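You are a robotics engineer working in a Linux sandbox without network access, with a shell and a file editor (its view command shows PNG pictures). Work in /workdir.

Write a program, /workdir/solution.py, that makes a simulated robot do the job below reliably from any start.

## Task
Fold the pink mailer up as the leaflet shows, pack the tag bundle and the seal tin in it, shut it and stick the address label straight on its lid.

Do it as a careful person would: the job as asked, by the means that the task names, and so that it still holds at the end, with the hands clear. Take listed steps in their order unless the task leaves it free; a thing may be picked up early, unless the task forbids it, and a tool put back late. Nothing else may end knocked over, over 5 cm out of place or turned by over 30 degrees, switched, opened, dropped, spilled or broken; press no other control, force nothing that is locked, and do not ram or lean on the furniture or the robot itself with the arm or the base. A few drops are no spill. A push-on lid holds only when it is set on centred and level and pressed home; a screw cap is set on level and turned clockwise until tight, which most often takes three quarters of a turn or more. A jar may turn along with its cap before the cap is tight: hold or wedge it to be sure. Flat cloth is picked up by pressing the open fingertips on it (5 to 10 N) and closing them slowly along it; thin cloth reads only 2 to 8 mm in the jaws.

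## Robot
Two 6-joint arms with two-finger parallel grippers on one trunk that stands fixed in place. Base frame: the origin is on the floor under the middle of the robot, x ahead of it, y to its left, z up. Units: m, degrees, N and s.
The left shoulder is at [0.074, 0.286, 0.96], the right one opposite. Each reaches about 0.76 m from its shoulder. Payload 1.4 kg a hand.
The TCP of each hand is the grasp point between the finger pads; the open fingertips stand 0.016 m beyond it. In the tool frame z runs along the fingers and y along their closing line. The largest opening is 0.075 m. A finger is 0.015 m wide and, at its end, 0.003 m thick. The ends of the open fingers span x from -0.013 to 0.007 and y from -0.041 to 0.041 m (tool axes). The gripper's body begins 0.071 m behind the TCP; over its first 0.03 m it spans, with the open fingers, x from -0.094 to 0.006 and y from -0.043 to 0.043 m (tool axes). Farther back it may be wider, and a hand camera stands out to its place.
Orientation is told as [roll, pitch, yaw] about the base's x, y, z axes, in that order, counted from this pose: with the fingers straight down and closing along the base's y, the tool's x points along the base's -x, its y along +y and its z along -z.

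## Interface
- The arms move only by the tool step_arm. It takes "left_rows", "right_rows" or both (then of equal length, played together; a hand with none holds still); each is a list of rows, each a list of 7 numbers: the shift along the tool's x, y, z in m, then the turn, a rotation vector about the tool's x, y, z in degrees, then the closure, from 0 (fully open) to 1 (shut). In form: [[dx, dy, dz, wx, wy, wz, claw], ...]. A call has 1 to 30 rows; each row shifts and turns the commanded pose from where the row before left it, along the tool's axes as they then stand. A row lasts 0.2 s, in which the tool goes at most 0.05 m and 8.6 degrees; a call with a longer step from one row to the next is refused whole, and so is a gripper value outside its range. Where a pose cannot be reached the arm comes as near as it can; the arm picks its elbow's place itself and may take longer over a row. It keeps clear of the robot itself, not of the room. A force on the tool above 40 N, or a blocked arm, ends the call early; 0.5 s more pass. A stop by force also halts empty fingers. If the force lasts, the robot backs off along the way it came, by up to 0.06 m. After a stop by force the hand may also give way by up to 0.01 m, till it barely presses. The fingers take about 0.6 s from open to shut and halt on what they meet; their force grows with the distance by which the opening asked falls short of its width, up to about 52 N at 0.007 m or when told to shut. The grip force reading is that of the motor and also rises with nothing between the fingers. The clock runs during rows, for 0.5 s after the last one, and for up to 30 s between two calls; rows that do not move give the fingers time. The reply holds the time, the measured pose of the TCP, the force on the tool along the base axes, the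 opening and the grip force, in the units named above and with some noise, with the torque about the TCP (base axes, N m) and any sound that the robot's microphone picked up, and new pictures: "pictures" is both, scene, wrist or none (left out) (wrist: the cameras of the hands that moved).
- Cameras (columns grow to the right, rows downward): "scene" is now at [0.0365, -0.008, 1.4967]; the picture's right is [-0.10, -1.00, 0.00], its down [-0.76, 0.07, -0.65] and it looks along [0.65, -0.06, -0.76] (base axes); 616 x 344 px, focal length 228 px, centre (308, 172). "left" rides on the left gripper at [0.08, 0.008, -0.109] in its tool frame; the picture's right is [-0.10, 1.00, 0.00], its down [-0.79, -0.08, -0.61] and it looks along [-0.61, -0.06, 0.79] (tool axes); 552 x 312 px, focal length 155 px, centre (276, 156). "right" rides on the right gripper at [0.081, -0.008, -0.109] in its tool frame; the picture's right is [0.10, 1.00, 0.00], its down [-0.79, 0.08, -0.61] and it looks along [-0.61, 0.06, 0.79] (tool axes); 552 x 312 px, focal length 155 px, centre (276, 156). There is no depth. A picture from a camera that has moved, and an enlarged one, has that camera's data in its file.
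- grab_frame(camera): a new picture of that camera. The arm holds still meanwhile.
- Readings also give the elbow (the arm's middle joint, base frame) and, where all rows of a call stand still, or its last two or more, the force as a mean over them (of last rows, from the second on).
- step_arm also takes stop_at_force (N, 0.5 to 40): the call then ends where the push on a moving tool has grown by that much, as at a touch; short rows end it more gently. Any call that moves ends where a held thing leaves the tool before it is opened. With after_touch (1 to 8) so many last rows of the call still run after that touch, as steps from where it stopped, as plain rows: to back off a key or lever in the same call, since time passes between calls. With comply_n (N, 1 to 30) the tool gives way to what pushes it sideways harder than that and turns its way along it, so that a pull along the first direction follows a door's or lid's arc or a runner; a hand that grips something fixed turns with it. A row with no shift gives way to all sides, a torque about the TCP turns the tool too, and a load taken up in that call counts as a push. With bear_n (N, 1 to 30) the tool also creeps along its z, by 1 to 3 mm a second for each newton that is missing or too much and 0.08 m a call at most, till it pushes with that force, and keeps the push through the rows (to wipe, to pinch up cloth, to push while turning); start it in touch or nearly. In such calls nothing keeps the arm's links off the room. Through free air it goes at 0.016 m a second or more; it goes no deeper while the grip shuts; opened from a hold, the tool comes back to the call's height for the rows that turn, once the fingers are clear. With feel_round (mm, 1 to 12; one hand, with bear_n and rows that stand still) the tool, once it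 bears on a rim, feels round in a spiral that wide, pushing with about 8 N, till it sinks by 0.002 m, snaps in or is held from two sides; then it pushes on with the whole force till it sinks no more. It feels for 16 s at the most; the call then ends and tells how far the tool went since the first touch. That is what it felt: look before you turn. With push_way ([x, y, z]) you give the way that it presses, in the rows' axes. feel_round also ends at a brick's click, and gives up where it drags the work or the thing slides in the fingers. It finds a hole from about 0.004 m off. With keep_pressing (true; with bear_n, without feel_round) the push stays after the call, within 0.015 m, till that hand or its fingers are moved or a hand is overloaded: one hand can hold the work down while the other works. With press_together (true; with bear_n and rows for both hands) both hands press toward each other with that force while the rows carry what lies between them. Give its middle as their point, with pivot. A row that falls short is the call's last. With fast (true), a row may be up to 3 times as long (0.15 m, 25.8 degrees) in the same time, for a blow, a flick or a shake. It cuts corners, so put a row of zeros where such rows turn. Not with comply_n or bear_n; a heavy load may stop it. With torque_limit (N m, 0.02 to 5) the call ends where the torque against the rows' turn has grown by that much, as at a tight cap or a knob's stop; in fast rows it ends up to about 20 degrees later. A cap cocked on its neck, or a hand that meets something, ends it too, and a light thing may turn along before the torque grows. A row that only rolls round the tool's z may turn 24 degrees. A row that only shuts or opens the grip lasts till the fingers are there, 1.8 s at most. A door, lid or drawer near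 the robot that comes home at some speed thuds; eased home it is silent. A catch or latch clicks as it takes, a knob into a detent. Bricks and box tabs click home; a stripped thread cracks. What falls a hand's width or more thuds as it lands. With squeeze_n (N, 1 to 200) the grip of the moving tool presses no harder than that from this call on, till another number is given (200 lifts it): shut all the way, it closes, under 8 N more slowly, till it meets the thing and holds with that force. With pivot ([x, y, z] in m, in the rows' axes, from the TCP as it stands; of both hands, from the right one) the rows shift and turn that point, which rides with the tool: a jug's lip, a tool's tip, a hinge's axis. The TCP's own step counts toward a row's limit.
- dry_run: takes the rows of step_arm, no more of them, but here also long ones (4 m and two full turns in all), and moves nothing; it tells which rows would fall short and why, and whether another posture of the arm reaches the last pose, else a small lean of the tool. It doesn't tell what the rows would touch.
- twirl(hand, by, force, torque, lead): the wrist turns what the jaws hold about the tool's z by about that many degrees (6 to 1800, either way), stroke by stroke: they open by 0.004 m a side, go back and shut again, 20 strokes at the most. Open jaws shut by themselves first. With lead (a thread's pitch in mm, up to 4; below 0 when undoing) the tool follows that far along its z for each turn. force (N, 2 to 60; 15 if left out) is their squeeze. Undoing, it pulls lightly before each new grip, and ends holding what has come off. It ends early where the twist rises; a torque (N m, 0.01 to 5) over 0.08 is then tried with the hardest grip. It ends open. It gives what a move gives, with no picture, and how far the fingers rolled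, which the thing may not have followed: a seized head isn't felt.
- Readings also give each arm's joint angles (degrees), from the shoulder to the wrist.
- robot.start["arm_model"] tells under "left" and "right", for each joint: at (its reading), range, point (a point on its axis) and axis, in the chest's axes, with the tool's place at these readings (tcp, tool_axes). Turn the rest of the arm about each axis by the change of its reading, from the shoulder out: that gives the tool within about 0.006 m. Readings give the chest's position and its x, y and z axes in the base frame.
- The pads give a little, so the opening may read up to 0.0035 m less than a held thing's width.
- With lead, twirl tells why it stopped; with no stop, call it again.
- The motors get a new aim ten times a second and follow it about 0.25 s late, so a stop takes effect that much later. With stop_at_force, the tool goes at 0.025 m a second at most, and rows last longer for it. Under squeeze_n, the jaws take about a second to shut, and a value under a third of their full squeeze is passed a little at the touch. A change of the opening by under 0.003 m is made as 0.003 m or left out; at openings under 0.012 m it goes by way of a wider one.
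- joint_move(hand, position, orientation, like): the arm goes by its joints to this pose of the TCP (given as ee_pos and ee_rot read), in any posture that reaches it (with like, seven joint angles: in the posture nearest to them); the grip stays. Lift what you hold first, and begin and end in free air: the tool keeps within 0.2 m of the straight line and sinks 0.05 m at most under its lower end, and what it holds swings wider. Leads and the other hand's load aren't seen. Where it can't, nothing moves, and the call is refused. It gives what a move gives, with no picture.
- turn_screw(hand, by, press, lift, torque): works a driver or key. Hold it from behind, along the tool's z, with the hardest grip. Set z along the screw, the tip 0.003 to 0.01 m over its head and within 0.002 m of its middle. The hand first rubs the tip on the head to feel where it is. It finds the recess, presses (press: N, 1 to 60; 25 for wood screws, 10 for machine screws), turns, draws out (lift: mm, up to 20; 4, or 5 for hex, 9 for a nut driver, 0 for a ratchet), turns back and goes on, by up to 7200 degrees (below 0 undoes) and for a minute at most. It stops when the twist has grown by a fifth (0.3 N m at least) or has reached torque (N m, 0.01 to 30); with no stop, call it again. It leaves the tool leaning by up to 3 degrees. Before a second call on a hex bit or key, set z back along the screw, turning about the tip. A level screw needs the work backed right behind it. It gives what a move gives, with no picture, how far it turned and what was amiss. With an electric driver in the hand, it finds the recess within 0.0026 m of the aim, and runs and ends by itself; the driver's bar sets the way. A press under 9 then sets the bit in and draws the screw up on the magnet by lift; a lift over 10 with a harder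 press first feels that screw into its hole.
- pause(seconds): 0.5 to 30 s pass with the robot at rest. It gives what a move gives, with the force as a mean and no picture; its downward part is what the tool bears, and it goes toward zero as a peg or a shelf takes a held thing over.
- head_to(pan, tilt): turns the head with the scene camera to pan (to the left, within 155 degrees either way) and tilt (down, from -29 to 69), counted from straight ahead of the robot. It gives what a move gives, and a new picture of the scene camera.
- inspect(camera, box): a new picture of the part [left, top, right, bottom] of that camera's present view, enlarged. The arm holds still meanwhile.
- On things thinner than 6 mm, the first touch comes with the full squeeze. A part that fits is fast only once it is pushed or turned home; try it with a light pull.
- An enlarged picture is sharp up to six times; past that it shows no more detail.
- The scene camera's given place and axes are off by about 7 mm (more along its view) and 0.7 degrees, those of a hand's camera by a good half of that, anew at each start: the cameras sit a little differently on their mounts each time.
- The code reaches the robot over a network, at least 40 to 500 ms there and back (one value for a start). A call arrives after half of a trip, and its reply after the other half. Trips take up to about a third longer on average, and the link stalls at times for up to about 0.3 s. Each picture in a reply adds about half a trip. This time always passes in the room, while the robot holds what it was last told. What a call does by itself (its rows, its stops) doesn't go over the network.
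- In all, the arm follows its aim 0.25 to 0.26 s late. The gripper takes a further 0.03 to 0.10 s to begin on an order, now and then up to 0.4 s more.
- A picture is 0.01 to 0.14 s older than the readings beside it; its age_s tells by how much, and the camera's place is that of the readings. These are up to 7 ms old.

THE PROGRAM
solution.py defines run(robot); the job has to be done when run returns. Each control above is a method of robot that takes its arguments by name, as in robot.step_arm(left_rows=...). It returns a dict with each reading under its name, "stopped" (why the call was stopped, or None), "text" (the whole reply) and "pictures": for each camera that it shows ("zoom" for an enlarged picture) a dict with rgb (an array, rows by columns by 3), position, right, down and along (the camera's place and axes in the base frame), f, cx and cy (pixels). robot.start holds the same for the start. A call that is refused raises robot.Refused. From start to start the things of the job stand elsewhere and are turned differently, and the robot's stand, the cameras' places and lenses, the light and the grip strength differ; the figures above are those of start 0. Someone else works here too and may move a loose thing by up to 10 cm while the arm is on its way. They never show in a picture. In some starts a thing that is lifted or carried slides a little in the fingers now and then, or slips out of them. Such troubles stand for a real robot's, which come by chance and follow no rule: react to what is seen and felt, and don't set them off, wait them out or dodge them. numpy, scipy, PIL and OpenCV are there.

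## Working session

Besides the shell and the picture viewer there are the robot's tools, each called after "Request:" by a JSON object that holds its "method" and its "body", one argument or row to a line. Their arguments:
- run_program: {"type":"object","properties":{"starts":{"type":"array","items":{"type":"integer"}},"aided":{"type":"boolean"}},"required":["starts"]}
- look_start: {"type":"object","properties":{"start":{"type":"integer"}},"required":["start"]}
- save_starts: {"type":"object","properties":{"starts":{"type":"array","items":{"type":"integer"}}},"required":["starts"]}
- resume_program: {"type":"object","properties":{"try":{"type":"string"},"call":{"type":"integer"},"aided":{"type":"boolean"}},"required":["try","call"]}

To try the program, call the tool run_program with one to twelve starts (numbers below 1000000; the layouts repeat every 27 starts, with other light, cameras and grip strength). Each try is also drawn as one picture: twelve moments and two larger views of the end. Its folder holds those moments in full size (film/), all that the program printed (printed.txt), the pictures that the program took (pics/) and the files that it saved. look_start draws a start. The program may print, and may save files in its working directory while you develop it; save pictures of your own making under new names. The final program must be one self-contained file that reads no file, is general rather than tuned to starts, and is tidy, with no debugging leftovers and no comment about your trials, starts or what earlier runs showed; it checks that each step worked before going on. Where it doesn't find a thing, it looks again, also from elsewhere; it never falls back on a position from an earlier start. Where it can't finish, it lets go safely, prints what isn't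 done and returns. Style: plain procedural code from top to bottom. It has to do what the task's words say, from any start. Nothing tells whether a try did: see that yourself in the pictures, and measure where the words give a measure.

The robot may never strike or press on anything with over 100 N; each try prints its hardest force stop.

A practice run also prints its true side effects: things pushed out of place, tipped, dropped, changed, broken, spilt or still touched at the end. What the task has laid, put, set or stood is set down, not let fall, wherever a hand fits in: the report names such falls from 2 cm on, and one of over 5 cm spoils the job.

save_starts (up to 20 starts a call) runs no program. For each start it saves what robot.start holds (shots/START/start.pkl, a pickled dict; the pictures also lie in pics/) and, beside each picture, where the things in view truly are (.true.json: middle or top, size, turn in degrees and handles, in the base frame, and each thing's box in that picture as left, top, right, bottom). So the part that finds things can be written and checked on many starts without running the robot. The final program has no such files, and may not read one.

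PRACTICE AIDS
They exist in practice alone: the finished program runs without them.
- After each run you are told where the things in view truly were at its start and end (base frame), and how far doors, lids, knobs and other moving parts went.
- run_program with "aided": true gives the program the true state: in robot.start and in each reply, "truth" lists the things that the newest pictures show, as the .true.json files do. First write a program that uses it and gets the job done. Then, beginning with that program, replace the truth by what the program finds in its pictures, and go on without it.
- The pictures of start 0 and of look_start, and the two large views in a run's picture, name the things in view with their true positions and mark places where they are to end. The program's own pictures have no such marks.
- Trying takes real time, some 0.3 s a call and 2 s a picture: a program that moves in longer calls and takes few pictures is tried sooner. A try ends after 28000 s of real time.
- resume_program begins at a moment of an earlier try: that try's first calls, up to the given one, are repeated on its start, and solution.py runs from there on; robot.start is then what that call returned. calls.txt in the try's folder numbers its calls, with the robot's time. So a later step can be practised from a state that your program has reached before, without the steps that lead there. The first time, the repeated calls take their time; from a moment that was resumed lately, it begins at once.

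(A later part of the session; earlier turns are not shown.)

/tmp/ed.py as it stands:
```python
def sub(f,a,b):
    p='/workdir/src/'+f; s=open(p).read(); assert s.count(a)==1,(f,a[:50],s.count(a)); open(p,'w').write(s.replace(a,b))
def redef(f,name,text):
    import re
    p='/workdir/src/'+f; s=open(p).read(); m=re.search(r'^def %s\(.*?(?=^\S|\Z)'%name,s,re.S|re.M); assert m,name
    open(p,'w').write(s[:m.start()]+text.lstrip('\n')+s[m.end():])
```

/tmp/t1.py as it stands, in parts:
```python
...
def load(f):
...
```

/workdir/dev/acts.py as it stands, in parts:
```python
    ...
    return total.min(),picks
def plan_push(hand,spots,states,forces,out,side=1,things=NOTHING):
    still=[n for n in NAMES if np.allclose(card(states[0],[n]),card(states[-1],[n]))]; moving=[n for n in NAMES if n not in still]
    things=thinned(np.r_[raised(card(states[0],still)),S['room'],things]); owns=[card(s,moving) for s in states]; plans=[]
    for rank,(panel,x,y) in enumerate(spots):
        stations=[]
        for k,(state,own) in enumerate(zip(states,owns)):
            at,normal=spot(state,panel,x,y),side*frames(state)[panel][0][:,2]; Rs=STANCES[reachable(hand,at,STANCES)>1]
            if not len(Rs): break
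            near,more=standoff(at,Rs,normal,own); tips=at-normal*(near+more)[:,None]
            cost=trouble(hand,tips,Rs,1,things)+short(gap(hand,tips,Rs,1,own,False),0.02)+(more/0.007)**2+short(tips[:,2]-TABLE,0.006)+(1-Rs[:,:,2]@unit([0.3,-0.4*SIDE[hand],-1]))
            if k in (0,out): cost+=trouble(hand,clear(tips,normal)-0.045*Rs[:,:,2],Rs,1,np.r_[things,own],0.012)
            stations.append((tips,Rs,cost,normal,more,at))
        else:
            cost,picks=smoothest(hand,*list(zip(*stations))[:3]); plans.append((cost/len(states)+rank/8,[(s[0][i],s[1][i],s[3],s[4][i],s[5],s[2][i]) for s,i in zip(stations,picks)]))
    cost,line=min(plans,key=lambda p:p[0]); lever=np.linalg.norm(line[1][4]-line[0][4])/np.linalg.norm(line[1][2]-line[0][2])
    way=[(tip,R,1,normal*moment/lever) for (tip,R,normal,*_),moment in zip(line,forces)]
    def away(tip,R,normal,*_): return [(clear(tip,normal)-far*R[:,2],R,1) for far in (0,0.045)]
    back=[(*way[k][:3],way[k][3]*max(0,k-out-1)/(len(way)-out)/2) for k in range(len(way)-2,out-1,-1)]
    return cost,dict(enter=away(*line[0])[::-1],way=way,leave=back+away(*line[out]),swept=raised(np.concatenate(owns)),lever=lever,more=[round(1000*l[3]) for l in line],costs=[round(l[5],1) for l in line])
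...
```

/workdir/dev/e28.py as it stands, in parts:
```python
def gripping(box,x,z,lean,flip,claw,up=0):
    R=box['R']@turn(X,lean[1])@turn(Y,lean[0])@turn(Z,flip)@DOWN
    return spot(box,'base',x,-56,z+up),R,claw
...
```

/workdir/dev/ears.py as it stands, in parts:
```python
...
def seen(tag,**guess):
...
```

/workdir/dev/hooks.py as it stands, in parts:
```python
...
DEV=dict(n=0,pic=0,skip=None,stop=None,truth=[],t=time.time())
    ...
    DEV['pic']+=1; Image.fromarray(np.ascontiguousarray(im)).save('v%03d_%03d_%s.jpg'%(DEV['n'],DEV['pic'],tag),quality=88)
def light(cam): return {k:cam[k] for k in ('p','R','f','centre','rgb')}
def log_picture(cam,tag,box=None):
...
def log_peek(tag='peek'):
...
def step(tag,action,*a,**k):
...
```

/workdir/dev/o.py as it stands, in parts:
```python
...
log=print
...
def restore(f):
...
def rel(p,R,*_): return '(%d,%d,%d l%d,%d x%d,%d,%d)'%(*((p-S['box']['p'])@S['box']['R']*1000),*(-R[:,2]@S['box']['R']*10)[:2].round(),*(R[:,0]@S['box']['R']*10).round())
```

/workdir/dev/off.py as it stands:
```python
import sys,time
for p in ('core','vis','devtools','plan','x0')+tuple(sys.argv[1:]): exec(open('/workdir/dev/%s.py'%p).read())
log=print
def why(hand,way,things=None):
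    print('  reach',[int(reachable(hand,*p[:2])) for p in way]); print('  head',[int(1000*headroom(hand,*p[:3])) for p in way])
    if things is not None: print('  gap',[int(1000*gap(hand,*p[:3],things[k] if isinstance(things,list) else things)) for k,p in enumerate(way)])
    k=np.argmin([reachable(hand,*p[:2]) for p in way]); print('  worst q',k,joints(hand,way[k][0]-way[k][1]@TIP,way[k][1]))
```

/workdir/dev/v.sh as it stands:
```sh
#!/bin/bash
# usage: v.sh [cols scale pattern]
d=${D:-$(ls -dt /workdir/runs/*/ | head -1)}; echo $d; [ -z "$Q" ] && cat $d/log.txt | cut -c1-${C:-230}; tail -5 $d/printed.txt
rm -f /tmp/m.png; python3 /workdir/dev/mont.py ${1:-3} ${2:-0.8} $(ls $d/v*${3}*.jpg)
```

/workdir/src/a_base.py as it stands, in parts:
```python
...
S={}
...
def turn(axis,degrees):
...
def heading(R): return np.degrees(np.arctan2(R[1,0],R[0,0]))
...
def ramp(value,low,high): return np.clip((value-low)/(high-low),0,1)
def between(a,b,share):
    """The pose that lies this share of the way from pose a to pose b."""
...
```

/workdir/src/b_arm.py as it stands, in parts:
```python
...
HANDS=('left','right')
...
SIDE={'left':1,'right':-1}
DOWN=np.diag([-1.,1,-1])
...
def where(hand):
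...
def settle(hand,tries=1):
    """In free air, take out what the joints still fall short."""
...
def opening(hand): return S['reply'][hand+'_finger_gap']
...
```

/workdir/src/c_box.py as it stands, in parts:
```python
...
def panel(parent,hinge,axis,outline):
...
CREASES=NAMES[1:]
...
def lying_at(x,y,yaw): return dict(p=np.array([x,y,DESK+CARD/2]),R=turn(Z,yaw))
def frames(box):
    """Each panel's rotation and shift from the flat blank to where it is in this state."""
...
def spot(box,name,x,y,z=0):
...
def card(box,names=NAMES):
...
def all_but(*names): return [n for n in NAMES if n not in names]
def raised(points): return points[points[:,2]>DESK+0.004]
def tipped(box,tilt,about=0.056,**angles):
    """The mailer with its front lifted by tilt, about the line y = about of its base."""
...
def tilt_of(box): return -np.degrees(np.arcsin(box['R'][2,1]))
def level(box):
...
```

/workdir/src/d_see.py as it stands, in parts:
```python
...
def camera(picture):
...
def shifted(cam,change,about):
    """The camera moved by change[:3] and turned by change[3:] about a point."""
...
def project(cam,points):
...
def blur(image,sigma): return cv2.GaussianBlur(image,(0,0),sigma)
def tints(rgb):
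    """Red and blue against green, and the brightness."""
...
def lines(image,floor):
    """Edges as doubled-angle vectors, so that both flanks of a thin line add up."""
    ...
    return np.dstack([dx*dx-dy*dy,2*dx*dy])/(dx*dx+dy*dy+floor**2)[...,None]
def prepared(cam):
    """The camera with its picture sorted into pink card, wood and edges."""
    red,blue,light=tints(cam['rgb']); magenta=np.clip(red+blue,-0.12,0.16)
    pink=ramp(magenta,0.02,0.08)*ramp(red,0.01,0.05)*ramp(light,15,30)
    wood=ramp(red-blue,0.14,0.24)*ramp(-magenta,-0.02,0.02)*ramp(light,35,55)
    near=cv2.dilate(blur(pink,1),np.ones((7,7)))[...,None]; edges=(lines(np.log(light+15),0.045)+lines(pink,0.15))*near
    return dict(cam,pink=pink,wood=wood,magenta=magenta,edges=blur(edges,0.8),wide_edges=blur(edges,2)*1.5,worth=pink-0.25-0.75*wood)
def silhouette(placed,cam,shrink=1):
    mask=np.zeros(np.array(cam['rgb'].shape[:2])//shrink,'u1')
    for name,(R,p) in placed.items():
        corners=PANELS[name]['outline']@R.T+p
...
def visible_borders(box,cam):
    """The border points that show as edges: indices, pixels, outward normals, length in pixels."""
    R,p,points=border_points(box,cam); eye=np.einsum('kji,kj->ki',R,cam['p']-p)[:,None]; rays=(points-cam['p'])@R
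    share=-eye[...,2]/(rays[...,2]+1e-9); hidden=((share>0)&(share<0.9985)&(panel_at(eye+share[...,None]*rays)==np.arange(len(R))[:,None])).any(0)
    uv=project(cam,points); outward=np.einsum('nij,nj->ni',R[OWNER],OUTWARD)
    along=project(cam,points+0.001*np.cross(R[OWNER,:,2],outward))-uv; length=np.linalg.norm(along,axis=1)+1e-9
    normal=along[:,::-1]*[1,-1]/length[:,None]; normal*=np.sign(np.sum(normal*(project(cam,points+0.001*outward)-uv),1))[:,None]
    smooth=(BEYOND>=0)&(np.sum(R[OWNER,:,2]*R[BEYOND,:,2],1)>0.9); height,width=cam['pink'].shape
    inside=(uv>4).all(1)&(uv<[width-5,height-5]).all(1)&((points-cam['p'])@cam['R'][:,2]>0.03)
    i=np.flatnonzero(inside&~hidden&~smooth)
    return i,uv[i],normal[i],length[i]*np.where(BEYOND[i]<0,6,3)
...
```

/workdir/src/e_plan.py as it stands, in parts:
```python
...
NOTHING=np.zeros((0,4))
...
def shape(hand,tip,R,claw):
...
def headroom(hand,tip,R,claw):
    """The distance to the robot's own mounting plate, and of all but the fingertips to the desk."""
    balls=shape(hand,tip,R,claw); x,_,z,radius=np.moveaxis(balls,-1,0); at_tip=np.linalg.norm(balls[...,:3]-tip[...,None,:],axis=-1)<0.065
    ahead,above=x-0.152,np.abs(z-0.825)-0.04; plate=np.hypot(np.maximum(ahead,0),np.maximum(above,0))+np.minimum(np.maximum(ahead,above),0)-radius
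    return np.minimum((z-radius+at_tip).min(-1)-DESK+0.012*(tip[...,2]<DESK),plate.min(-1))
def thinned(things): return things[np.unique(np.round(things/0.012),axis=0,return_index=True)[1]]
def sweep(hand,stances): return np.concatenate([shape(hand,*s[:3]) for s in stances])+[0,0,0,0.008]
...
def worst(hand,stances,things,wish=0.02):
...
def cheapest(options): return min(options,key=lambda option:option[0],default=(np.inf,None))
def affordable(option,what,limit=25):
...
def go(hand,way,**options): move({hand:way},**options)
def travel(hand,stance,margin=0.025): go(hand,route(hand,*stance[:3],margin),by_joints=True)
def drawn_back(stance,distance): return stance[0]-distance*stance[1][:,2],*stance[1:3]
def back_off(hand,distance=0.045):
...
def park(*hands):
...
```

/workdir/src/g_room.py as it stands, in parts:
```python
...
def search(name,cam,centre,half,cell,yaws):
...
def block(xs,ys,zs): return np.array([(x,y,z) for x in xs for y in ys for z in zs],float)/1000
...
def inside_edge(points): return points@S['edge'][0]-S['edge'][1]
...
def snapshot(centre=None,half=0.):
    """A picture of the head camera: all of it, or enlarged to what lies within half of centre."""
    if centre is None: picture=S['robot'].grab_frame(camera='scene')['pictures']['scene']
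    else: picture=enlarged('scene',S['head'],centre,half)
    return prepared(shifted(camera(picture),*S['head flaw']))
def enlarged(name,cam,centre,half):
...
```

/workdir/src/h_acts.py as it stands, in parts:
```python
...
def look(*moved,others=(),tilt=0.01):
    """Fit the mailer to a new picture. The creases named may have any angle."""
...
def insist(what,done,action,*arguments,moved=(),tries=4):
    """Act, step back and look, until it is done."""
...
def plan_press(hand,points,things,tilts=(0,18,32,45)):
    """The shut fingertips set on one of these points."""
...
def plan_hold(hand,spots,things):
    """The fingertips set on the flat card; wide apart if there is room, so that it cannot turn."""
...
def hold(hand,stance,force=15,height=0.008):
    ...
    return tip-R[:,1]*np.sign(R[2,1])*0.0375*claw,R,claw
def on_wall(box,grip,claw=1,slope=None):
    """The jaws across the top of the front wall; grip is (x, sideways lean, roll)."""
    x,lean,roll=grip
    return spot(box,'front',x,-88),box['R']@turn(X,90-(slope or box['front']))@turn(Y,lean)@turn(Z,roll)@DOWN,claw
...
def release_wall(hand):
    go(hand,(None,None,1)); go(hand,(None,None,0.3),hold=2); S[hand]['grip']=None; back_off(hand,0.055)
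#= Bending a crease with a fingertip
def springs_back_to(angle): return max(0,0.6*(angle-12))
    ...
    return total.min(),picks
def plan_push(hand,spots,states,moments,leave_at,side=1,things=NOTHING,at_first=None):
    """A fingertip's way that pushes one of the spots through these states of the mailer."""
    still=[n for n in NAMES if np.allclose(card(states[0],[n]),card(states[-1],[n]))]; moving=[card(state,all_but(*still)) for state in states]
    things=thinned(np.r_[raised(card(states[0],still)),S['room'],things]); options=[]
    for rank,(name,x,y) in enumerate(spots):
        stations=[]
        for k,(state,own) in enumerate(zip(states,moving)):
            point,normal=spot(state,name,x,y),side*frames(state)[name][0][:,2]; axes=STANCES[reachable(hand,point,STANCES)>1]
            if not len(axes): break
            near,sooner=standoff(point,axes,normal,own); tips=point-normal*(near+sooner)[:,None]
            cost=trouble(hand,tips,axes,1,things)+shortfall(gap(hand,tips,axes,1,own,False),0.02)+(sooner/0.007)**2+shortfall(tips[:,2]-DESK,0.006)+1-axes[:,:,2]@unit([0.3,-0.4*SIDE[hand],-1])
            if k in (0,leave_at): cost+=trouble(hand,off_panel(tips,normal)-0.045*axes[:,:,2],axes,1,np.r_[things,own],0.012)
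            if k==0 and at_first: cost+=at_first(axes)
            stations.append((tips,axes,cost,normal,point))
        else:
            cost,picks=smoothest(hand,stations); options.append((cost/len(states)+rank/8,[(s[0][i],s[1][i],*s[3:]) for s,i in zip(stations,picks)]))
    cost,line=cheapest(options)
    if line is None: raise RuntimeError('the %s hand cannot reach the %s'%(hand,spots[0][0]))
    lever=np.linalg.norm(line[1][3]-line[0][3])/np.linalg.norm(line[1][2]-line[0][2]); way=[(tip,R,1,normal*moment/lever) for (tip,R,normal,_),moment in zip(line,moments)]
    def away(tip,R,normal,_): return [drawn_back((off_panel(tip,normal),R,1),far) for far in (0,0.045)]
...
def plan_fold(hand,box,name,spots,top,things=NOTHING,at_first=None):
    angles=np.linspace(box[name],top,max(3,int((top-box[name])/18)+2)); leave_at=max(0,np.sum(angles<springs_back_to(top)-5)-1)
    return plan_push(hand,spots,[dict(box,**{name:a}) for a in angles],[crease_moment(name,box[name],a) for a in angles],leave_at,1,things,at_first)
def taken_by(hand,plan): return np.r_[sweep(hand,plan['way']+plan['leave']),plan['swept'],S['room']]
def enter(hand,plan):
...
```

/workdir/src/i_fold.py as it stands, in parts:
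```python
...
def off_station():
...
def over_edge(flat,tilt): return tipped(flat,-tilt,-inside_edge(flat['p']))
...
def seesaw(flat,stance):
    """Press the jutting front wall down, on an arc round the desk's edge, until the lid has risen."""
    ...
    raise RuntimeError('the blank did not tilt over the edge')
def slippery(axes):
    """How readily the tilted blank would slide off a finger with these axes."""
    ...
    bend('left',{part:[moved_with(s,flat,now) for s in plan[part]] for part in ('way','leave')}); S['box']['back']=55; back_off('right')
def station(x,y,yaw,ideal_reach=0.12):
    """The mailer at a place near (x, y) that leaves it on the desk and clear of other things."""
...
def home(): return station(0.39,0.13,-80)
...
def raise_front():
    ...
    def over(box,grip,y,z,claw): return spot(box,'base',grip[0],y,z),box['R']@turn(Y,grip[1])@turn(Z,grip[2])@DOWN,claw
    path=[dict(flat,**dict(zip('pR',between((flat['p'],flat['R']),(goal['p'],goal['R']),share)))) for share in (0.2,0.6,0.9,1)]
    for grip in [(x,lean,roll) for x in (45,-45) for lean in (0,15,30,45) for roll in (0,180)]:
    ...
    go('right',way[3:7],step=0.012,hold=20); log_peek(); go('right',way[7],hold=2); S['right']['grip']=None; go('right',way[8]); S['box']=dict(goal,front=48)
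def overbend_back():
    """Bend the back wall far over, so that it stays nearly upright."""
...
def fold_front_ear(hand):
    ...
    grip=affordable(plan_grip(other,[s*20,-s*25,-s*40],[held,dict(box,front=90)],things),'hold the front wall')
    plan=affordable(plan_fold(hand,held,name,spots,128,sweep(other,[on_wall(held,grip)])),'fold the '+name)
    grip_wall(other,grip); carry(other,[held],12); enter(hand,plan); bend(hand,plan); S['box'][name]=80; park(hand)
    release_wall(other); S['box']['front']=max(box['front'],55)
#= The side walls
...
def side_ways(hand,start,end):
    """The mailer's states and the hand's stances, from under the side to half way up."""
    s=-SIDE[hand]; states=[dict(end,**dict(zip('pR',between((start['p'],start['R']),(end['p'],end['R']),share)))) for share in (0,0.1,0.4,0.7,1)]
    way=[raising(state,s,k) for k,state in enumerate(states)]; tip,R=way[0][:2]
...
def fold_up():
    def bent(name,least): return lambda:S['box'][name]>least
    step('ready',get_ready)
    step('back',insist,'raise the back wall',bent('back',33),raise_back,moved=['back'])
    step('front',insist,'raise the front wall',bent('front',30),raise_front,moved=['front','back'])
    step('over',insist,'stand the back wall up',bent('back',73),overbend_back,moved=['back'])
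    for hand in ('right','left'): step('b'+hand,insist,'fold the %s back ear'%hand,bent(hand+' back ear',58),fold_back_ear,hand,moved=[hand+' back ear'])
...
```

Request:
{"method": "resume_program", "body": {
  "try": "065_start0",
  "call": 76,
  "aided": true
}}

```text
start 0: the program ran to its end; ended at 193 s after 260 calls; force stops 0; side effects: none; picture: runs/068_start0/film.png
truly, at the start (base frame, m): pink mailer middle [0.428, 0.124, 0.751], turned -103.0 degrees; tag bundle middle [0.436, -0.348, 0.768], turned -18.0 degrees; pink mailer inside top [0.432, 0.123, 0.752], turned -103.0 degrees; seal tin middle [0.412, -0.421, 0.767], turned -18.0 degrees; address label middle [0.464, -0.262, 0.834], turned -18.0 degrees; pink mailer right front ear middle [0.322, 0.038, 0.751], turned to -0.0 degrees (shut 90.0, open 0.0); pink mailer front wall middle [0.345, 0.143, 0.751], turned to 0.0 degrees (shut 90.0, open 0.0); pink mailer right outer wall middle [0.401, 0.012, 0.751], turned to -0.0 degrees (shut 90.0, open 0.0); pink mailer right wall top middle [0.394, -0.019, 0.751], turned to 0.0 degrees (shut 90.0, open 0.0); pink mailer right inner wall middle [0.387, -0.049, 0.751], turned to 0.0 degrees (shut 90.0, open 0.0); pink mailer right back ear middle [0.484, -0.001, 0.751], turned to 0.0 degrees (shut 90.0, open 0.0); pink mailer left front ear middle [0.371, 0.248, 0.751], turned to -0.0 degrees (shut 90.0, open 0.0); pink mailer back wall middle [0.511, 0.104, 0.751], turned to -0.0 degrees (shut 90.0, open 0.0); pink mailer left outer wall middle [0.454, 0.236, 0.751], turned to -0.0 degrees (shut 90.0, open 0.0); pink mailer left wall top middle [0.461, 0.266, 0.751], turned to 0.0 degrees (shut 90.0, open 0.0);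 label feeder middle [0.476, -0.223, 0.796], turned -18.0 degrees
truly, at the end (base frame, m): pink mailer middle [0.428, 0.124, 0.751], turned -103.0 degrees; tag bundle middle [0.436, -0.348, 0.768], turned -18.0 degrees; pink mailer inside top [0.432, 0.123, 0.752], turned -103.0 degrees; seal tin middle [0.412, -0.421, 0.767], turned -18.0 degrees; address label middle [0.464, -0.262, 0.834], turned -18.0 degrees; pink mailer left front ear middle [0.371, 0.248, 0.751], turned to -0.0 degrees (shut 90.0, open 0.0); swap goods board middle [0.45, -0.305, 0.754], turned -18.0 degrees; pink mailer left inner wall middle [0.468, 0.296, 0.751], turned to 0.0 degrees (shut 90.0, open 0.0); pink mailer left wall top middle [0.461, 0.266, 0.751], turned to 0.0 degrees (shut 90.0, open 0.0); label feeder middle [0.476, -0.223, 0.796], turned -18.0 degrees; pink mailer left outer wall middle [0.454, 0.236, 0.751], turned to -0.0 degrees (shut 90.0, open 0.0); pink mailer front wall middle [0.345, 0.143, 0.751], turned to 0.0 degrees (shut 90.0, open 0.0)
truly, parts that move: pink mailer right front ear turns from 90 (shut) to 0 (open) degrees: -0 at the start, -0 to -0 on the way, -0 at the end; pink mailer front wall turns from 90 (shut) to 0 (open) degrees: 0 at the start, 0 to 0 on the way, 0 at the end; pink mailer right outer wall turns from 90 (shut) to 0 (open) degrees: -0 at the start, -0 to -0 on the way, -0 at the end; pink mailer right wall top turns from 90 (shut) to 0 (open) degrees: 0 at the start, 0 to 0 on the way, 0 at the end; pink mailer right inner wall turns from 90 (shut) to 0 (open) degrees: 0 at the start, 0 to 0 on the way, 0 at the end; pink mailer right back ear turns from 90 (shut) to 0 (open) degrees: 0 at the start, 0 to 0 on the way, 0 at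 the end; pink mailer left front ear turns from 90 (shut) to 0 (open) degrees: -0 at the start, -0 to -0 on the way, -0 at the end; pink mailer back wall turns from 90 (shut) to 0 (open) degrees: -0 at the start, -0 to -0 on the way, -0 at the end
```

```bash
cd /workdir; cat runs/068*/log.txt | tail -5; python3 -c "
import pickle
o=pickle.load(open('runs/068_start0/dry.pkl','rb'))
for x in o[:4]: print(x[0],x[3],x[4][:500]); print()"
```

```text
[336] FINISHED real=92
left 15 left hand would fall short: row 17, 18, 19, 20, 21, 22, 23, 24, 25, 26, 27, 28 (row 17: the arm would meet the robot's body; short by 0.005 m and 0.0 degrees; no clear posture reaches the last pose from here)

right 21 right hand would fall short: row 22, 23, 24, 25, 26, 27, 28 (row 22: the arm would meet the robot's body; short by 0.009 m and 0.0 degrees; no clear posture reaches the last pose from here)

right 12 right hand would fall short: row 1, 2, 3, 4, 5, 6, 7, 8, 9, 10, 11, 12, 13, 14, 15, 16, 17, 18, 19, 20, 21, 22, 23, 24, 25, 26, 27, 28 (row 1: joint 6 at its end (1 is at the shoulder); short by 0.297 m and 92.0 degrees; no clear posture reaches the last pose from here)

right 3 right hand would fall short: row 5, 6, 7, 8, 9, 10, 11, 12, 13, 14, 15, 16, 17, 18, 19, 20, 21, 22, 23, 24, 25, 26, 27, 28 (row 5: the arm would meet the robot's body; short by 0.009 m and 0.0 degrees; no clear posture reaches the last pose from here)
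```

```bash
cd /workdir; cat > /tmp/a.py <<'EOF'
exec(open('/workdir/dev/o.py').read()); o=pickle.load(open('/workdir/runs/068_start0/dry.pkl','rb')); D=[]
for hand,tips,R,k,t in o:
    m=re.search(r"\(row (\d+): the arm would meet the robot's body; short by ([\d.]+)",t)
    if not m or int(m[1])<3: continue
    tip=tips[int(m[1])-2]+X*float(m[2]); D.append((hand,tip,R))
print(len(D)); rows=[]
for hand,tip,R in D:
    b=shape(hand,tip,R,1); x,_,z,r=b.T; a,ab=x-0.152,np.abs(z-0.825)-0.04; d=np.hypot(np.maximum(a,0),np.maximum(ab,0))+np.minimum(np.maximum(a,ab),0)-r
    rows.append((d.min()*1000,d.argmin(),*(-R[0]*10).round(),*(R[2]*10).round(),tip[0]*1000,tip[2]*1000))
rows=np.array(sorted(rows)); print(np.percentile(rows[:,0],[0,5,25,50,75,90,95,100])); np.set_printoptions(precision=0); print(rows[-28:]); print(rows[:8]); pickle.dump(D,open('/tmp/D.pkl','wb'))
EOF
python3 /tmp/a.py
```

```text
214
[-16.745  -8.      0.678   3.97    8.568  11.522  12.592  15.223]
[[ 11.  52.  -6.   7.   4.  -7.  -3.  -6. 212. 745.]
 [ 11.  56.   9.  -3.  -2.  -2.  -0. -10. 292. 745.]
 [ 11.  52.  -1.  10.   2.  -4.   1.  -9. 197. 745.]
 [ 11.  52.  -3.   9.  -4.  -4.  -5.  -8. 261. 780.]
 [ 11.  34.   0.   9.   4.  -7.   3.  -6. 167. 745.]
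 [ 11.   5.  -6.   7.   4.  -7.  -3.  -6. 174. 840.]
 [ 12.  52.  -1.   9.   4.  -3.   3.  -9. 181. 745.]
 [ 12.  18.   8.  -6.  -0.   0.   0. -10. 173. 840.]
 [ 12.  21.   8.  -6.  -0.   1.   2. -10. 174. 840.]
 [ 12.   6.   2.   9.   2.  -5.   3.  -8. 170. 840.]
 [ 12.  56.   4.  -5.  -7.  -7.   3.  -6. 324. 840.]
 [ 12.  56.   6.  -7.  -4.  -6.  -1.  -8. 296. 745.]
 [ 12.  56.   8.  -6.  -2.   2.   6.  -8. 285. 745.]
 [ 12.  52.  -1.  10.   2.  -4.   1.  -9. 198. 745.]
 [ 12.  53.  -2.   9.  -2.  -5.  -3.  -8. 249. 745.]
 [ 12.  52.  -2.  10.  -0.  -6.  -1.  -8. 223. 745.]
 [ 13.  52.  -5.   7.   6.  -8.  -0.  -6. 187. 745.]
 [ 13.  11.  -6.   6.   5.  -6.   1.  -8. 181. 780.]
 [ 13.  15.   7.  -7.   2.   5.   3.  -8. 171. 840.]
 [ 13.  56.   7.  -5.  -5.  -2.   6.  -8. 322. 780.]
 [ 13.  21.  10.   0.  -2.  -2.   4.  -9. 178. 840.]
 [ 13.  56.   7.  -6.  -4.  -3.   3.  -9. 307. 745.]
 [ 13.   0.   0.   9.   4.  -7.   3.  -6. 168. 840.]
 [ 14.  56.   8.  -5.  -2.   3.   7.  -6. 288. 745.]
 [ 14.   0.   0.   9.   4.  -7.   3.  -6. 169. 840.]
 [ 15.   0.   8.   6.   2.  -2.   6.  -8. 173. 840.]
 [ 15.  15.  10.  -1.   2.   2.   6.  -8. 173. 840.]
 [ 15.  15.   9.  -1.   4.   4.   5.  -8. 173. 840.]]
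[[-17.  56.   6.   8.   2.  -6.   6.  -6. 179. 745.]
 [-17.  56.   6.   8.   2.  -6.   6.  -6. 179. 745.]
 [-17.  56.   6.   8.   2.  -6.   6.  -6. 179. 745.]
 [-16.  56.   6.   8.   2.  -6.   6.  -6. 180. 745.]
 [-14.  56.   8.  -6.  -2.   1.   4.  -9. 256. 745.]
 [-13.  56.   7.   6.   4.   1.   4.  -9. 160. 745.]
 [-11.  56.   8.  -5.   4.   6.   5.  -6. 163. 745.]
 [-10.  57.   6.  -7.  -3.  -7.  -4.  -6. 237. 745.]]
```

```bash
cd /workdir; python3 - <<'EOF'
exec(open('/workdir/dev/ed.py').read())
sub('e_plan.py',"ahead,above=x-0.152,np.abs(z-0.825)-0.04;","ahead,above=x-0.164,np.abs(z-0.825)-0.05;")
redef('d_see.py','prepared','''
def prepared(cam):
    """The camera with its picture sorted into pink card, wood, edges and what the robot hides."""
    red,blue,light=tints(cam['rgb']); magenta=np.clip(red+blue,-0.12,0.16)
    pink=ramp(magenta,0.02,0.08)*ramp(red,0.01,0.05)*ramp(light,15,30)
    wood=ramp(red-blue,0.14,0.24)*ramp(-magenta,-0.02,0.02)*ramp(light,35,55)
    near=cv2.dilate(blur(pink,1),np.ones((7,7)))[...,None]; edges=(lines(np.log(light+15),0.045)+lines(pink,0.15))*near
    robot=cv2.morphologyEx((cam.get('robot',0)*(pink+wood<0.4)).astype('u1'),cv2.MORPH_OPEN,np.ones((3,3)))
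    return dict(cam,pink=pink,wood=wood,magenta=magenta,edges=blur(edges,0.8),wide_edges=blur(edges,2)*1.5,worth=(pink-0.25-0.75*wood)*(1-robot),hidden=cv2.dilate(robot,np.ones((7,7))))
''')
sub('d_see.py',"i=np.flatnonzero(inside&~hidden&~smooth)","i=np.flatnonzero(inside&~hidden&~smooth); i=i[cam['hidden'][tuple(uv[i,::-1].astype(int).T)]==0]")
sub('g_room.py',"    return prepared(shifted(camera(picture),*S['head flaw']))","""    cam=shifted(camera(picture),*S['head flaw'])
    return prepared(dict(cam,robot=robot_in(cam)))
def robot_in(cam):
    \"\"\"A generous mask of where the arms and their mounting plate show in a picture.\"\"\"
    mask=np.zeros(cam['rgb'].shape[:2],'u1'); cv2.fillConvexPoly(mask,project(cam,block((60,160),(-450,450),[865])[[0,1,3,2]]).astype('i4'),1)
    for hand in HANDS:
        balls=shape(hand,*where(hand),S[hand]['claw']); sizes=cam['f']*(balls[:,3]*1.4+0.016)/np.maximum((balls[:,:3]-cam['p'])@cam['R'][:,2],0.1)
        for (u,v),size in zip(np.clip(project(cam,balls[:,:3]),-9999,9999),sizes): cv2.circle(mask,(int(u),int(v)),int(size),1,-1)
    return mask""")
s=open('/workdir/src/h_acts.py').read()
a=s.index("def on_wall("); b=s.index("#= Bending a crease")
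s=s[:a]+'''def gripping(box,grip,claw=1):
    """The stance of a grip, which is a panel's name and the jaws' place and axes on that panel."""
    R,p=frames(box)[grip[0]]
    return p+R@grip[1],R@grip[2],claw
def grip_at(box,name,stance):
    R,p=frames(box)[name]
    return name,(stance[0]-p)@R,R.T@stance[1]
def wall_grip(x,lean,roll): return 'front',np.array([x/1000,-0.088,0]),turn(X,90)@turn(Y,lean)@turn(Z,roll)@DOWN
def entry_of(box,grip,**angles):
    """Open jaws before and astride a panel, set as if its crease had this angle."""
    stance=gripping(box,grip)[0],gripping(dict(box,**angles),grip)[1],0.4
    return [drawn_back(stance,0.05),stance]
def wall_entry(grip): return entry_of(S['box'],grip,front=max(S['box']['front'],70))
def plan_grip(hand,xs,states,things,leans=(15,25,35,45)):
    """A grip on the front wall that can follow the mailer through these states."""
    near=np.r_[raised(card(S['box'],all_but('front'))),S['room']]; things=thinned(things); options=[]
    for rank,x in enumerate(xs):
        for lean,roll in [(lean,roll) for lean in leans for roll in (0,180)]:
            grip=wall_grip(x,-SIDE[hand]*lean,roll); cost=worst(hand,wall_entry(grip),near,0.01)+worst(hand,[gripping(state,grip) for state in states],things,0.022)
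            options.append((cost+rank/5+abs(lean)/60,grip))
    return cheapest(options)
def take(hand,grip,entry):
    travel(hand,entry[0]); go(hand,entry[1]); settle(hand)
    S[hand]['grip']=grip; go(hand,(None,None,1),hold=2); log('grip',hand,grip[0],grip[1],'opening',opening(hand))
def grip_wall(hand,grip): take(hand,grip,wall_entry(grip))
def carry(hand,states,force=0,hold=1):
    """Take the gripped mailer through these states, bearing down with force."""
    go(hand,[(*gripping(state,S[hand]['grip']),-force*Z) for state in states],step=0.012,swing=4,hold=hold); S['box']=dict(states[-1])
def release(hand):
    go(hand,(None,None,1)); go(hand,(None,None,0.3),hold=2); S[hand]['grip']=None; back_off(hand,0.055)
'''+s[b:]
open('/workdir/src/h_acts.py','w').write(s)
s=open('/workdir/src/i_fold.py').read().replace('release_wall(','release(').replace('on_wall(','gripping(')
a=s.index("def slippery("); b=s.index("def station(")
s=s[:a]+'''def wing_grip(slant): return 'left wing',np.array([-0.098,0.182,0]),turn(Z,slant)@turn(Y,-90)@turn(Z,90)@DOWN
def wing_states(flat,tilt,goal,bend,top):
    """The blank held by its wing: drawn from the edge to its goal, and with its back wall raised."""
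    flat=dict(flat,**{'left wing':bend}); goal=dict(flat,p=goal['p'],R=goal['R']); path=[on_the_way(flat,goal,share) for share in (0,0.3,0.6,1)]
    drawn=[tipped(state,-angle,-min(0.113,inside_edge(state['p']))) for state,angle in zip(path,np.linspace(tilt,13,4))]
    return drawn,[dict(goal,back=angle) for angle in np.linspace(20,top,4)]
def on_the_way(a,b,share): return dict(b,**dict(zip('pR',between((a['p'],a['R']),(b['p'],b['R']),share))))
def plan_wing(flat,tilt):
    room=thinned(S['room']); options=[]
    for goal in (home(),station(0.39,0.13,-90)):
        for slant,bend,top in [(slant,bend,top) for slant in (0,8,16,26) for bend in (20,26,33) for top in (75,65,55)]:
            grip=wing_grip(slant); drawn,arc=wing_states(flat,tilt,goal,bend,top); entry=entry_of(over_edge(flat,tilt),grip,**{'left wing':bend})
            cost=worst('left',entry+[gripping(state,grip) for state in drawn+arc],room)+bend/15+(75-top)/8
            options.append((cost,(grip,entry,drawn,arc)))
    return cheapest(options)
def lift_lid():
    """Tilt the blank over the desk's edge, pinch a wing, draw it back and lift the lid by that."""
    insist("slide the blank to the desk's edge",lambda:off_station()[0]<1.3,nudge,tries=14)
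    flat=S['box']; entry=affordable(plan_wing(flat,20),'pinch the wing')[1]
    things=np.r_[sweep('left',entry),raised(card(over_edge(flat,21))),S['room']]; points=[spot(flat,'base',x,y,0.75) for y in (-103,-96,-90) for x in (20,50,-30)]
    pressing=affordable(plan_press('right',[p for p in points if inside_edge(p)<-0.016] or points,things,(0,18,32,40,48,55)),'tilt the blank',40)
    flat,tilt=seesaw(flat,pressing); grip,entry,drawn,arc=affordable(plan_wing(flat,tilt),'pinch the wing'); S['box']=over_edge(flat,tilt)
    take('left',grip,entry); log_peek(); go('right',(pressing[0]+0.008*Z,pressing[1],1),step=0.004); back_off('right'); park('right')
    carry('left',drawn+arc[:1]); look(others=[flat],tilt=3); seen=level(S['box'])
    if S['box']['back']-tilt_of(S['box'])<8: raise RuntimeError('the wing slipped out')
    arc=[dict(state,p=seen['p'],R=seen['R']) for state in arc]; grip=S['left']['grip']=grip_at(arc[0],'left wing',S['left']['goal'])
    things=np.concatenate([sweep('left',[gripping(state,grip) for state in arc]),S['room']]+[raised(card(state)) for state in arc])
    hold('right',affordable(plan_hold('right',[(50,-15),(70,-25),(110,-15)],things),'hold the blank'),height=0.015)
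    carry('left',arc[1:],hold=20); log_peek(); carry('left',[dict(arc[0],back=springs_back_to(arc[-1]['back'])+4)]); release('left'); back_off('right')
def bend_back(top):
    """Hold the blank down and push its back wall over to this angle."""
    box=S['box']; spots=[('back',-70,102),('lid',-60,135),('lid',-70,165)]
    plan=plan_fold('left',box,'back',spots,top)[1]; holding=affordable(plan_hold('right',[(60,-25),(110,-15),(130,0),(150,0),(170,0)],np.r_[taken_by('left',plan),raised(card(box))]),'hold the mailer')
    plan=affordable(plan_fold('left',box,'back',spots,top,sweep('right',[holding])),'bend the back wall over')
    hold('right',holding); enter('left',plan); bend('left',plan); box['back']=min(83,springs_back_to(top)); back_off('right')
'''+s[b:]
open('/workdir/src/i_fold.py','w').write(s)
redef('i_fold.py','overbend_back','')
sub('i_fold.py',"path=[dict(flat,**dict(zip('pR',between((flat['p'],flat['R']),(goal['p'],goal['R']),share)))) for share","path=[on_the_way(flat,goal,share) for share")
sub('i_fold.py',"states=[dict(end,**dict(zip('pR',between((start['p'],start['R']),(end['p'],end['R']),share)))) for share","states=[on_the_way(start,end,share) for share")
sub('i_fold.py',"""    step('back',insist,'raise the back wall',bent('back',33),raise_back,moved=['back'])
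""","""    step('back',insist,'lift the lid',bent('back',17),lift_lid,moved=['back'])
    step('half',insist,'raise the back wall',bent('back',42),bend_back,108,moved=['back'])
""")
sub('i_fold.py',"bent('back',73),overbend_back,","bent('back',73),bend_back,166,")
sub('h_acts.py',",at_first=None):\n    \"\"\"A fingertip","):\n    \"\"\"A fingertip")
sub('h_acts.py',"            if k==0 and at_first: cost+=at_first(axes)\n","")
sub('h_acts.py',"things=NOTHING,at_first=None):","things=NOTHING):")
sub('h_acts.py',"leave_at,1,things,at_first)","leave_at,1,things)")
sub('../dev/hooks.py',"('p','R','f','centre','rgb')}","('p','R','f','centre','rgb','robot') if k in cam}")
EOF
cat > /tmp/a.py <<'EOF'
exec(open('/workdir/dev/o.py').read()); restore('/workdir/runs/065_start0/mark_back.pkl'); S['room']=S['fixed']+[0.3,0,0,0]; S['space']=S['space']*0+1
for edge in (0.186,0.243,0.285,0.34):
  S['edge']=(X,edge)
  for y in (0.13,0.19):
    S['box']=flat=dict(dict.fromkeys(CREASES,0),**lying_at(edge+0.068,y,-90)); t=time.time()
    c,(grip,entry,drawn,arc)=plan_wing(flat,20)
    things=np.r_[sweep('left',entry),raised(card(over_edge(flat,21))),S['room']]; points=[spot(flat,'base',x,y,0.75) for y in (-103,-96,-90) for x in (20,50,-30)]
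    c2,st=plan_press('right',points,things,(0,18,32,40,48,55))
    print(edge,y,'%.1f'%c,rel(*entry[1]),arc[-1]['back'],arc[-1]['left wing'],round(heading(arc[-1]['R'])),'press %.1f'%c2,rel(*st),'%.1f'%(time.time()-t),end=' ')
    S['box']=b=dict(arc[0],back=30,**{'left wing':8}); c,plan=plan_fold('left',b,'back',[('back',-70,102),('lid',-60,135),('lid',-70,165)],108); print('fold %.1f'%c,rel(*plan['way'][0]))
EOF
python3 /tmp/a.py
```

```text
0.186 0.13 1.7 (-98,166,85 l-9,-1 x0,-9,-3) 75.0 26 -80 press 20.0 (20,-90,3 l1,6 x10,0,-1) 0.8 fold 8.8 (-70,166,26 l-9,-2 x2,-10,0)
0.186 0.19 2.2 (-98,166,85 l-8,-2 x0,-9,-3) 75.0 33 -80 press 21.4 (50,-90,2 l0,3 x0,-10,3) 0.6 fold 8.8 (-70,166,26 l-9,-2 x2,-10,0)
0.243 0.13 1.7 (-98,166,85 l-9,-1 x0,-9,-3) 75.0 26 -80 press 0.0 (20,-102,2 l2,2 x10,0,-2) 0.7 fold 8.8 (-70,166,26 l-9,-2 x2,-10,0)
0.243 0.19 2.7 (-98,166,85 l-8,-2 x0,-9,-3) 75.0 33 -80 press 0.0 (20,-102,2 l2,2 x10,0,-2) 0.6 fold 8.8 (-70,166,26 l-9,-2 x2,-10,0)
0.285 0.13 2.2 (-98,166,85 l-8,-2 x0,-9,-3) 75.0 33 -80 press 0.0 (20,-102,0 l0,0 x10,0,0) 0.7 fold 8.8 (-70,166,26 l-9,-2 x2,-10,0)
0.285 0.19 3.5 (-98,166,85 l-8,-3 x1,-9,-4) 65.0 33 -80 press 0.0 (20,-102,2 l3,0 x10,0,-3) 0.6 fold 8.8 (-70,166,26 l-9,-2 x2,-10,0)
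0.34 0.13 3.0 (-98,166,85 l-9,-3 x1,-9,-4) 65.0 26 -80 press 0.0 (20,-102,0 l0,0 x0,-10,0) 0.6 fold 8.8 (-70,166,26 l-9,-2 x2,-10,0)
0.34 0.19 4.7 (-98,166,85 l-8,-4 x2,-9,-5) 55.0 33 -90 press 0.0 (20,-102,1 l3,0 x0,-10,0) 0.5 fold 17.5 (-69,177,8 l-9,-3 x3,-9,0)
```

```bash
cd /workdir; cat > /tmp/x.py <<'EOF'
def experiment():
    S['edge']=(S['edge'][0],S['edge'][1]+0.009); fold_up()
EOF
cat >> dev/hooks.py <<'EOF'
_insist=insist
def insist(what,done,action,*a,**k):
    if DEV.get('once',1) and 'slide' not in what: k['tries']=DEV.get('once',1)
    _insist(what,done,action,*a,**k)
EOF
python3 dev/b.py stop=fright runs/065_start0/mark_back.pkl /tmp/x.py
```

```text
resume at call 76
```

Request:
{"method": "resume_program", "body": {
  "try": "065_start0",
  "call": 76,
  "aided": true
}}

```text
start 0: the program ran to its end; ended at 476 s after 141 calls; force stops 0; side effects: none; picture: runs/069_start0/film.png
truly, at the start (base frame, m): pink mailer middle [0.428, 0.124, 0.751], turned -103.0 degrees; tag bundle middle [0.436, -0.348, 0.768], turned -18.0 degrees; pink mailer inside top [0.432, 0.123, 0.752], turned -103.0 degrees; seal tin middle [0.412, -0.421, 0.767], turned -18.0 degrees; address label middle [0.464, -0.262, 0.834], turned -18.0 degrees; pink mailer right front ear middle [0.322, 0.038, 0.751], turned to -0.0 degrees (shut 90.0, open 0.0); pink mailer front wall middle [0.345, 0.143, 0.751], turned to 0.0 degrees (shut 90.0, open 0.0); pink mailer right outer wall middle [0.401, 0.012, 0.751], turned to -0.0 degrees (shut 90.0, open 0.0); pink mailer right wall top middle [0.394, -0.019, 0.751], turned to 0.0 degrees (shut 90.0, open 0.0); pink mailer right inner wall middle [0.387, -0.049, 0.751], turned to 0.0 degrees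 (shut 90.0, open 0.0); pink mailer right back ear middle [0.484, -0.001, 0.751], turned to 0.0 degrees (shut 90.0, open 0.0); pink mailer left front ear middle [0.371, 0.248, 0.751], turned to -0.0 degrees (shut 90.0, open 0.0); pink mailer back wall middle [0.511, 0.104, 0.751], turned to -0.0 degrees (shut 90.0, open 0.0); pink mailer left outer wall middle [0.454, 0.236, 0.751], turned to -0.0 degrees (shut 90.0, open 0.0); pink mailer left wall top middle [0.461, 0.266, 0.751], turned to 0.0 degrees (shut 90.0, open 0.0); label feeder middle [0.476, -0.223, 0.796], turned -18.0 degrees
truly, at the end (base frame, m): pink mailer middle [0.491, 0.107, 0.751], turned -83.0 degrees; tag bundle middle [0.436, -0.348, 0.768], turned -18.0 degrees; pink mailer inside top [0.495, 0.107, 0.752], turned -83.0 degrees; seal tin middle [0.412, -0.421, 0.767], turned -18.0 degrees; address label middle [0.464, -0.262, 0.834], turned -18.0 degrees; swap goods board middle [0.45, -0.305, 0.754], turned -18.0 degrees; pink mailer left inner wall middle [0.47, 0.282, 0.751], turned to -0.0 degrees (shut 90.0, open 0.0); pink mailer left front ear middle [0.402, 0.205, 0.768], turned to -0.0 degrees (shut 90.0, open 0.0); pink mailer left lid wing middle [0.524, 0.21, 0.863], turned to 11.4 degrees (shut 90.0, open 0.0); pink mailer left wall top middle [0.474, 0.252, 0.751], turned to 0.0 degrees (shut 90.0, open 0.0); label feeder middle [0.476, -0.223, 0.796], turned -18.0 degrees; pink mailer left outer wall middle [0.478, 0.221, 0.751], turned to 0.0 degrees (shut 90.0, open 0.0); pink mailer left back ear middle [0.541, 0.221, 0.778], turned to -12.0 degrees (shut 90.0, open 0.0)
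truly, parts that move: pink mailer right front ear turns from 90 (shut) to 0 (open) degrees: -0 at the start, -0 to 1.8 on the way, 1.2 at the end; pink mailer front wall turns from 90 (shut) to 0 (open) degrees: 0 at the start, -5.7 to 86.5 on the way, 39.1 at the end; pink mailer right outer wall turns from 90 (shut) to 0 (open) degrees: -0 at the start, -0.1 to 0.7 on the way, 0 at the end; pink mailer right wall top turns from 90 (shut) to 0 (open) degrees: 0 at the start, 0 to 0.4 on the way, -0 at the end; pink mailer right inner wall turns from 90 (shut) to 0 (open) degrees: 0 at the start, 0 to 0.3 on the way, 0.1 at the end; pink mailer right back ear turns from 90 (shut) to 0 (open) degrees: 0 at the start, -27.6 to 0.1 on the way, -12.4 at the end; pink mailer left front ear turns from 90 (shut) to 0 (open) degrees: -0 at the start, -0 to -0 on the way, -0 at the end; pink mailer back wall turns from 90 (shut) to 0 (open) degrees: -0 at the start, -0.9 to 108.7 on the way, 86.1 at the end
```

```bash
cd /workdir; C=150 dev/v.sh 4 0.6 | tail -70
```

```text
[89] push the blank cost 0.5
[89] nudge left now 4.8 (-158+53j) to (312+137j) -86.0
[97]     nudge left lag [-2 11 -1] push 3.4
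[100]   look (311 140 -82 t0) 0.90 T(306 136 751 -83 t0) 
[100] == slide the blank to the desk's edge
[100] push the blank cost 0.5
[100] nudge left now 1.8 (-127+171j) to (314+134j) -87.0
[109]     nudge left lag [ 2  3 -1] push 4.2
[112]   look (309 136 -87 t0) 0.89 T(304 132 751 -87 t0) 
[112] pinch the wing cost 1.7
[112] tilt the blank cost 0.0
[118] tilted [-2.512 -3.79   0.527 21.616]
[118]     seesaw T(298 131 774 -88 t22)  front -4
[118]     seesaw right lag [1 1 2] push 1.5
[118] pinch the wing cost 1.7
[122] grip left left wing [-0.098  0.182  0.   ] opening 0.0011
[123]     peek T(298 131 772 -88 t21)  front -6 LG 27
[128]   look (380 128 -81 t-3) 0.73 T(375 124 754 -81 t2)  back 6/15 lid 9/0 LG 25
[128] hold the blank cost 0.0
[133]     hold right lag [ 1 -5 -4] push 15.0
[136]     peek T(375 124 751 -81 t0)  back 68 lid 6 LG 25
[144]   look (379 128 -80 t0) 0.77 T(376 124 751 -81 t0)  back ?/33 LG 12
[144] #### half  t=267 real=181
[144] == raise the back wall
[144] hold the mailer cost 2.5
[144] bend the back wall over cost 2.9
[149]     hold right lag [-1  5  0] push 15.0
[154]     bend left lag [1 4 8] push 1.5
[155]     peek T(376 124 751 -81 t0)  back 109 lid 4 LG 12
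[156] !! reach right [0.334 0.056 0.788] 55.246262298057054 -0.004225907655639467
[160]   look (380 128 -80 t0) 0.82 T(376 124 751 -81 t0)  back ?/58 LG 12
[160] #### front  t=314 real=244
[160] == raise the front wall
[160] tip the mailer cost 0.1
[166]   look (402 132 -80 t52) 0.93 T(398 127 795 -81 t52)  back ?/52 LG 11
[166] pinch the front wall cost 0.2
[170] opening 0.0011
[171]     peek T(383 124 790 -82 t44)  front 46 back 50
[173]     peek T(389 124 754 -82 t3)  front 86 back 50
[177]   look (410 132 -80 t0) 0.83 T(404 127 751 -81 t0)  front 48 back ?/53 RG ?/12 LG 11/16
[177] #### over  t=362 real=307
[177] == stand the back wall up
[177] hold the mailer cost 5.8
[177] bend the back wall over cost 1.0
[182]     hold right lag [-2  3  2] push 15.0
[190]     bend left lag [ 2 -6  0] push 5.5
[191]     peek T(400 126 751 -79 t0)  lid 29 RBE -28 LBE -28 LG 11
[197]   look (404 131 -79 t0) 0.77 T(400 126 751 -79 t0)  front 36 back ?/106 lid 16/0 RBE ?/-13 RG ?/-10 LBE -12 LG 11/0
[197] #### bright  t=420 real=385
[197] == fold the right back ear
[197] prop the back wall cost 3.1
[197] fold the right back ear cost 0.7
[202]     hold left lag [2 1 3] push 14.0
[208]     bend right lag [ 5 -9 -7] push 1.5
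[209]     peek T(487 105 751 -80 t0)  front 39 back 86 lid 15 LBE -12
[215]   look (489 113 -80 t0) 0.39 T(491 107 751 -83 t0)  front ?/45 back ?/109 RG ?/-8 LBE -12/0 LG 11/16
[217]   look (495 113 -82 t0) 0.76 T(491 107 751 -83 t0)  front ?/39 back ?/97 RBE ?/-12 RG ?/-9 LBE -12 LG 11/0
[217] FAILED hand in ('right','left'): step('b'+hand,insist,'fold the %s back ear'%hand,bent(hand+' back ear',58),fold_back_ear,hand,moved=[hand+' bac
                                  ~~~~^^^^^^^^^^^^^^^^^^^^^^^^^^^^^^^^^^^^^^^^^^^^^^^^^^^^^^^^^^^^^^^^^^^^^^^^^^^^^^^^^^^^^^^^^^^^^^^^^^^^^^^^^^^^^^^^
  File "solution.py", line 1058, in step
    action(*a,**k)
    ~~~~~~^^^^^^^^
  File "solution.py", line 1071, in insist
    _insist(what,done,action,*a,**k)
    ~~~~~~~^^^^^^^^^^^^^^^^^^^^^^^^^
  File "solution.py", line 635, in insist
    if not done(): raise RuntimeError('could not '+what)
                   ^^^^^^^^^^^^^^^^^^^^^^^^^^^^^^^^^^^^^
RuntimeError: could not fold the right back ear
```

```bash
cd /workdir; python3 dev/mont.py 4 0.66 $(ls runs/069_start0/v*.jpg | sed -n '5,20p')
```

```text
(no output)
```

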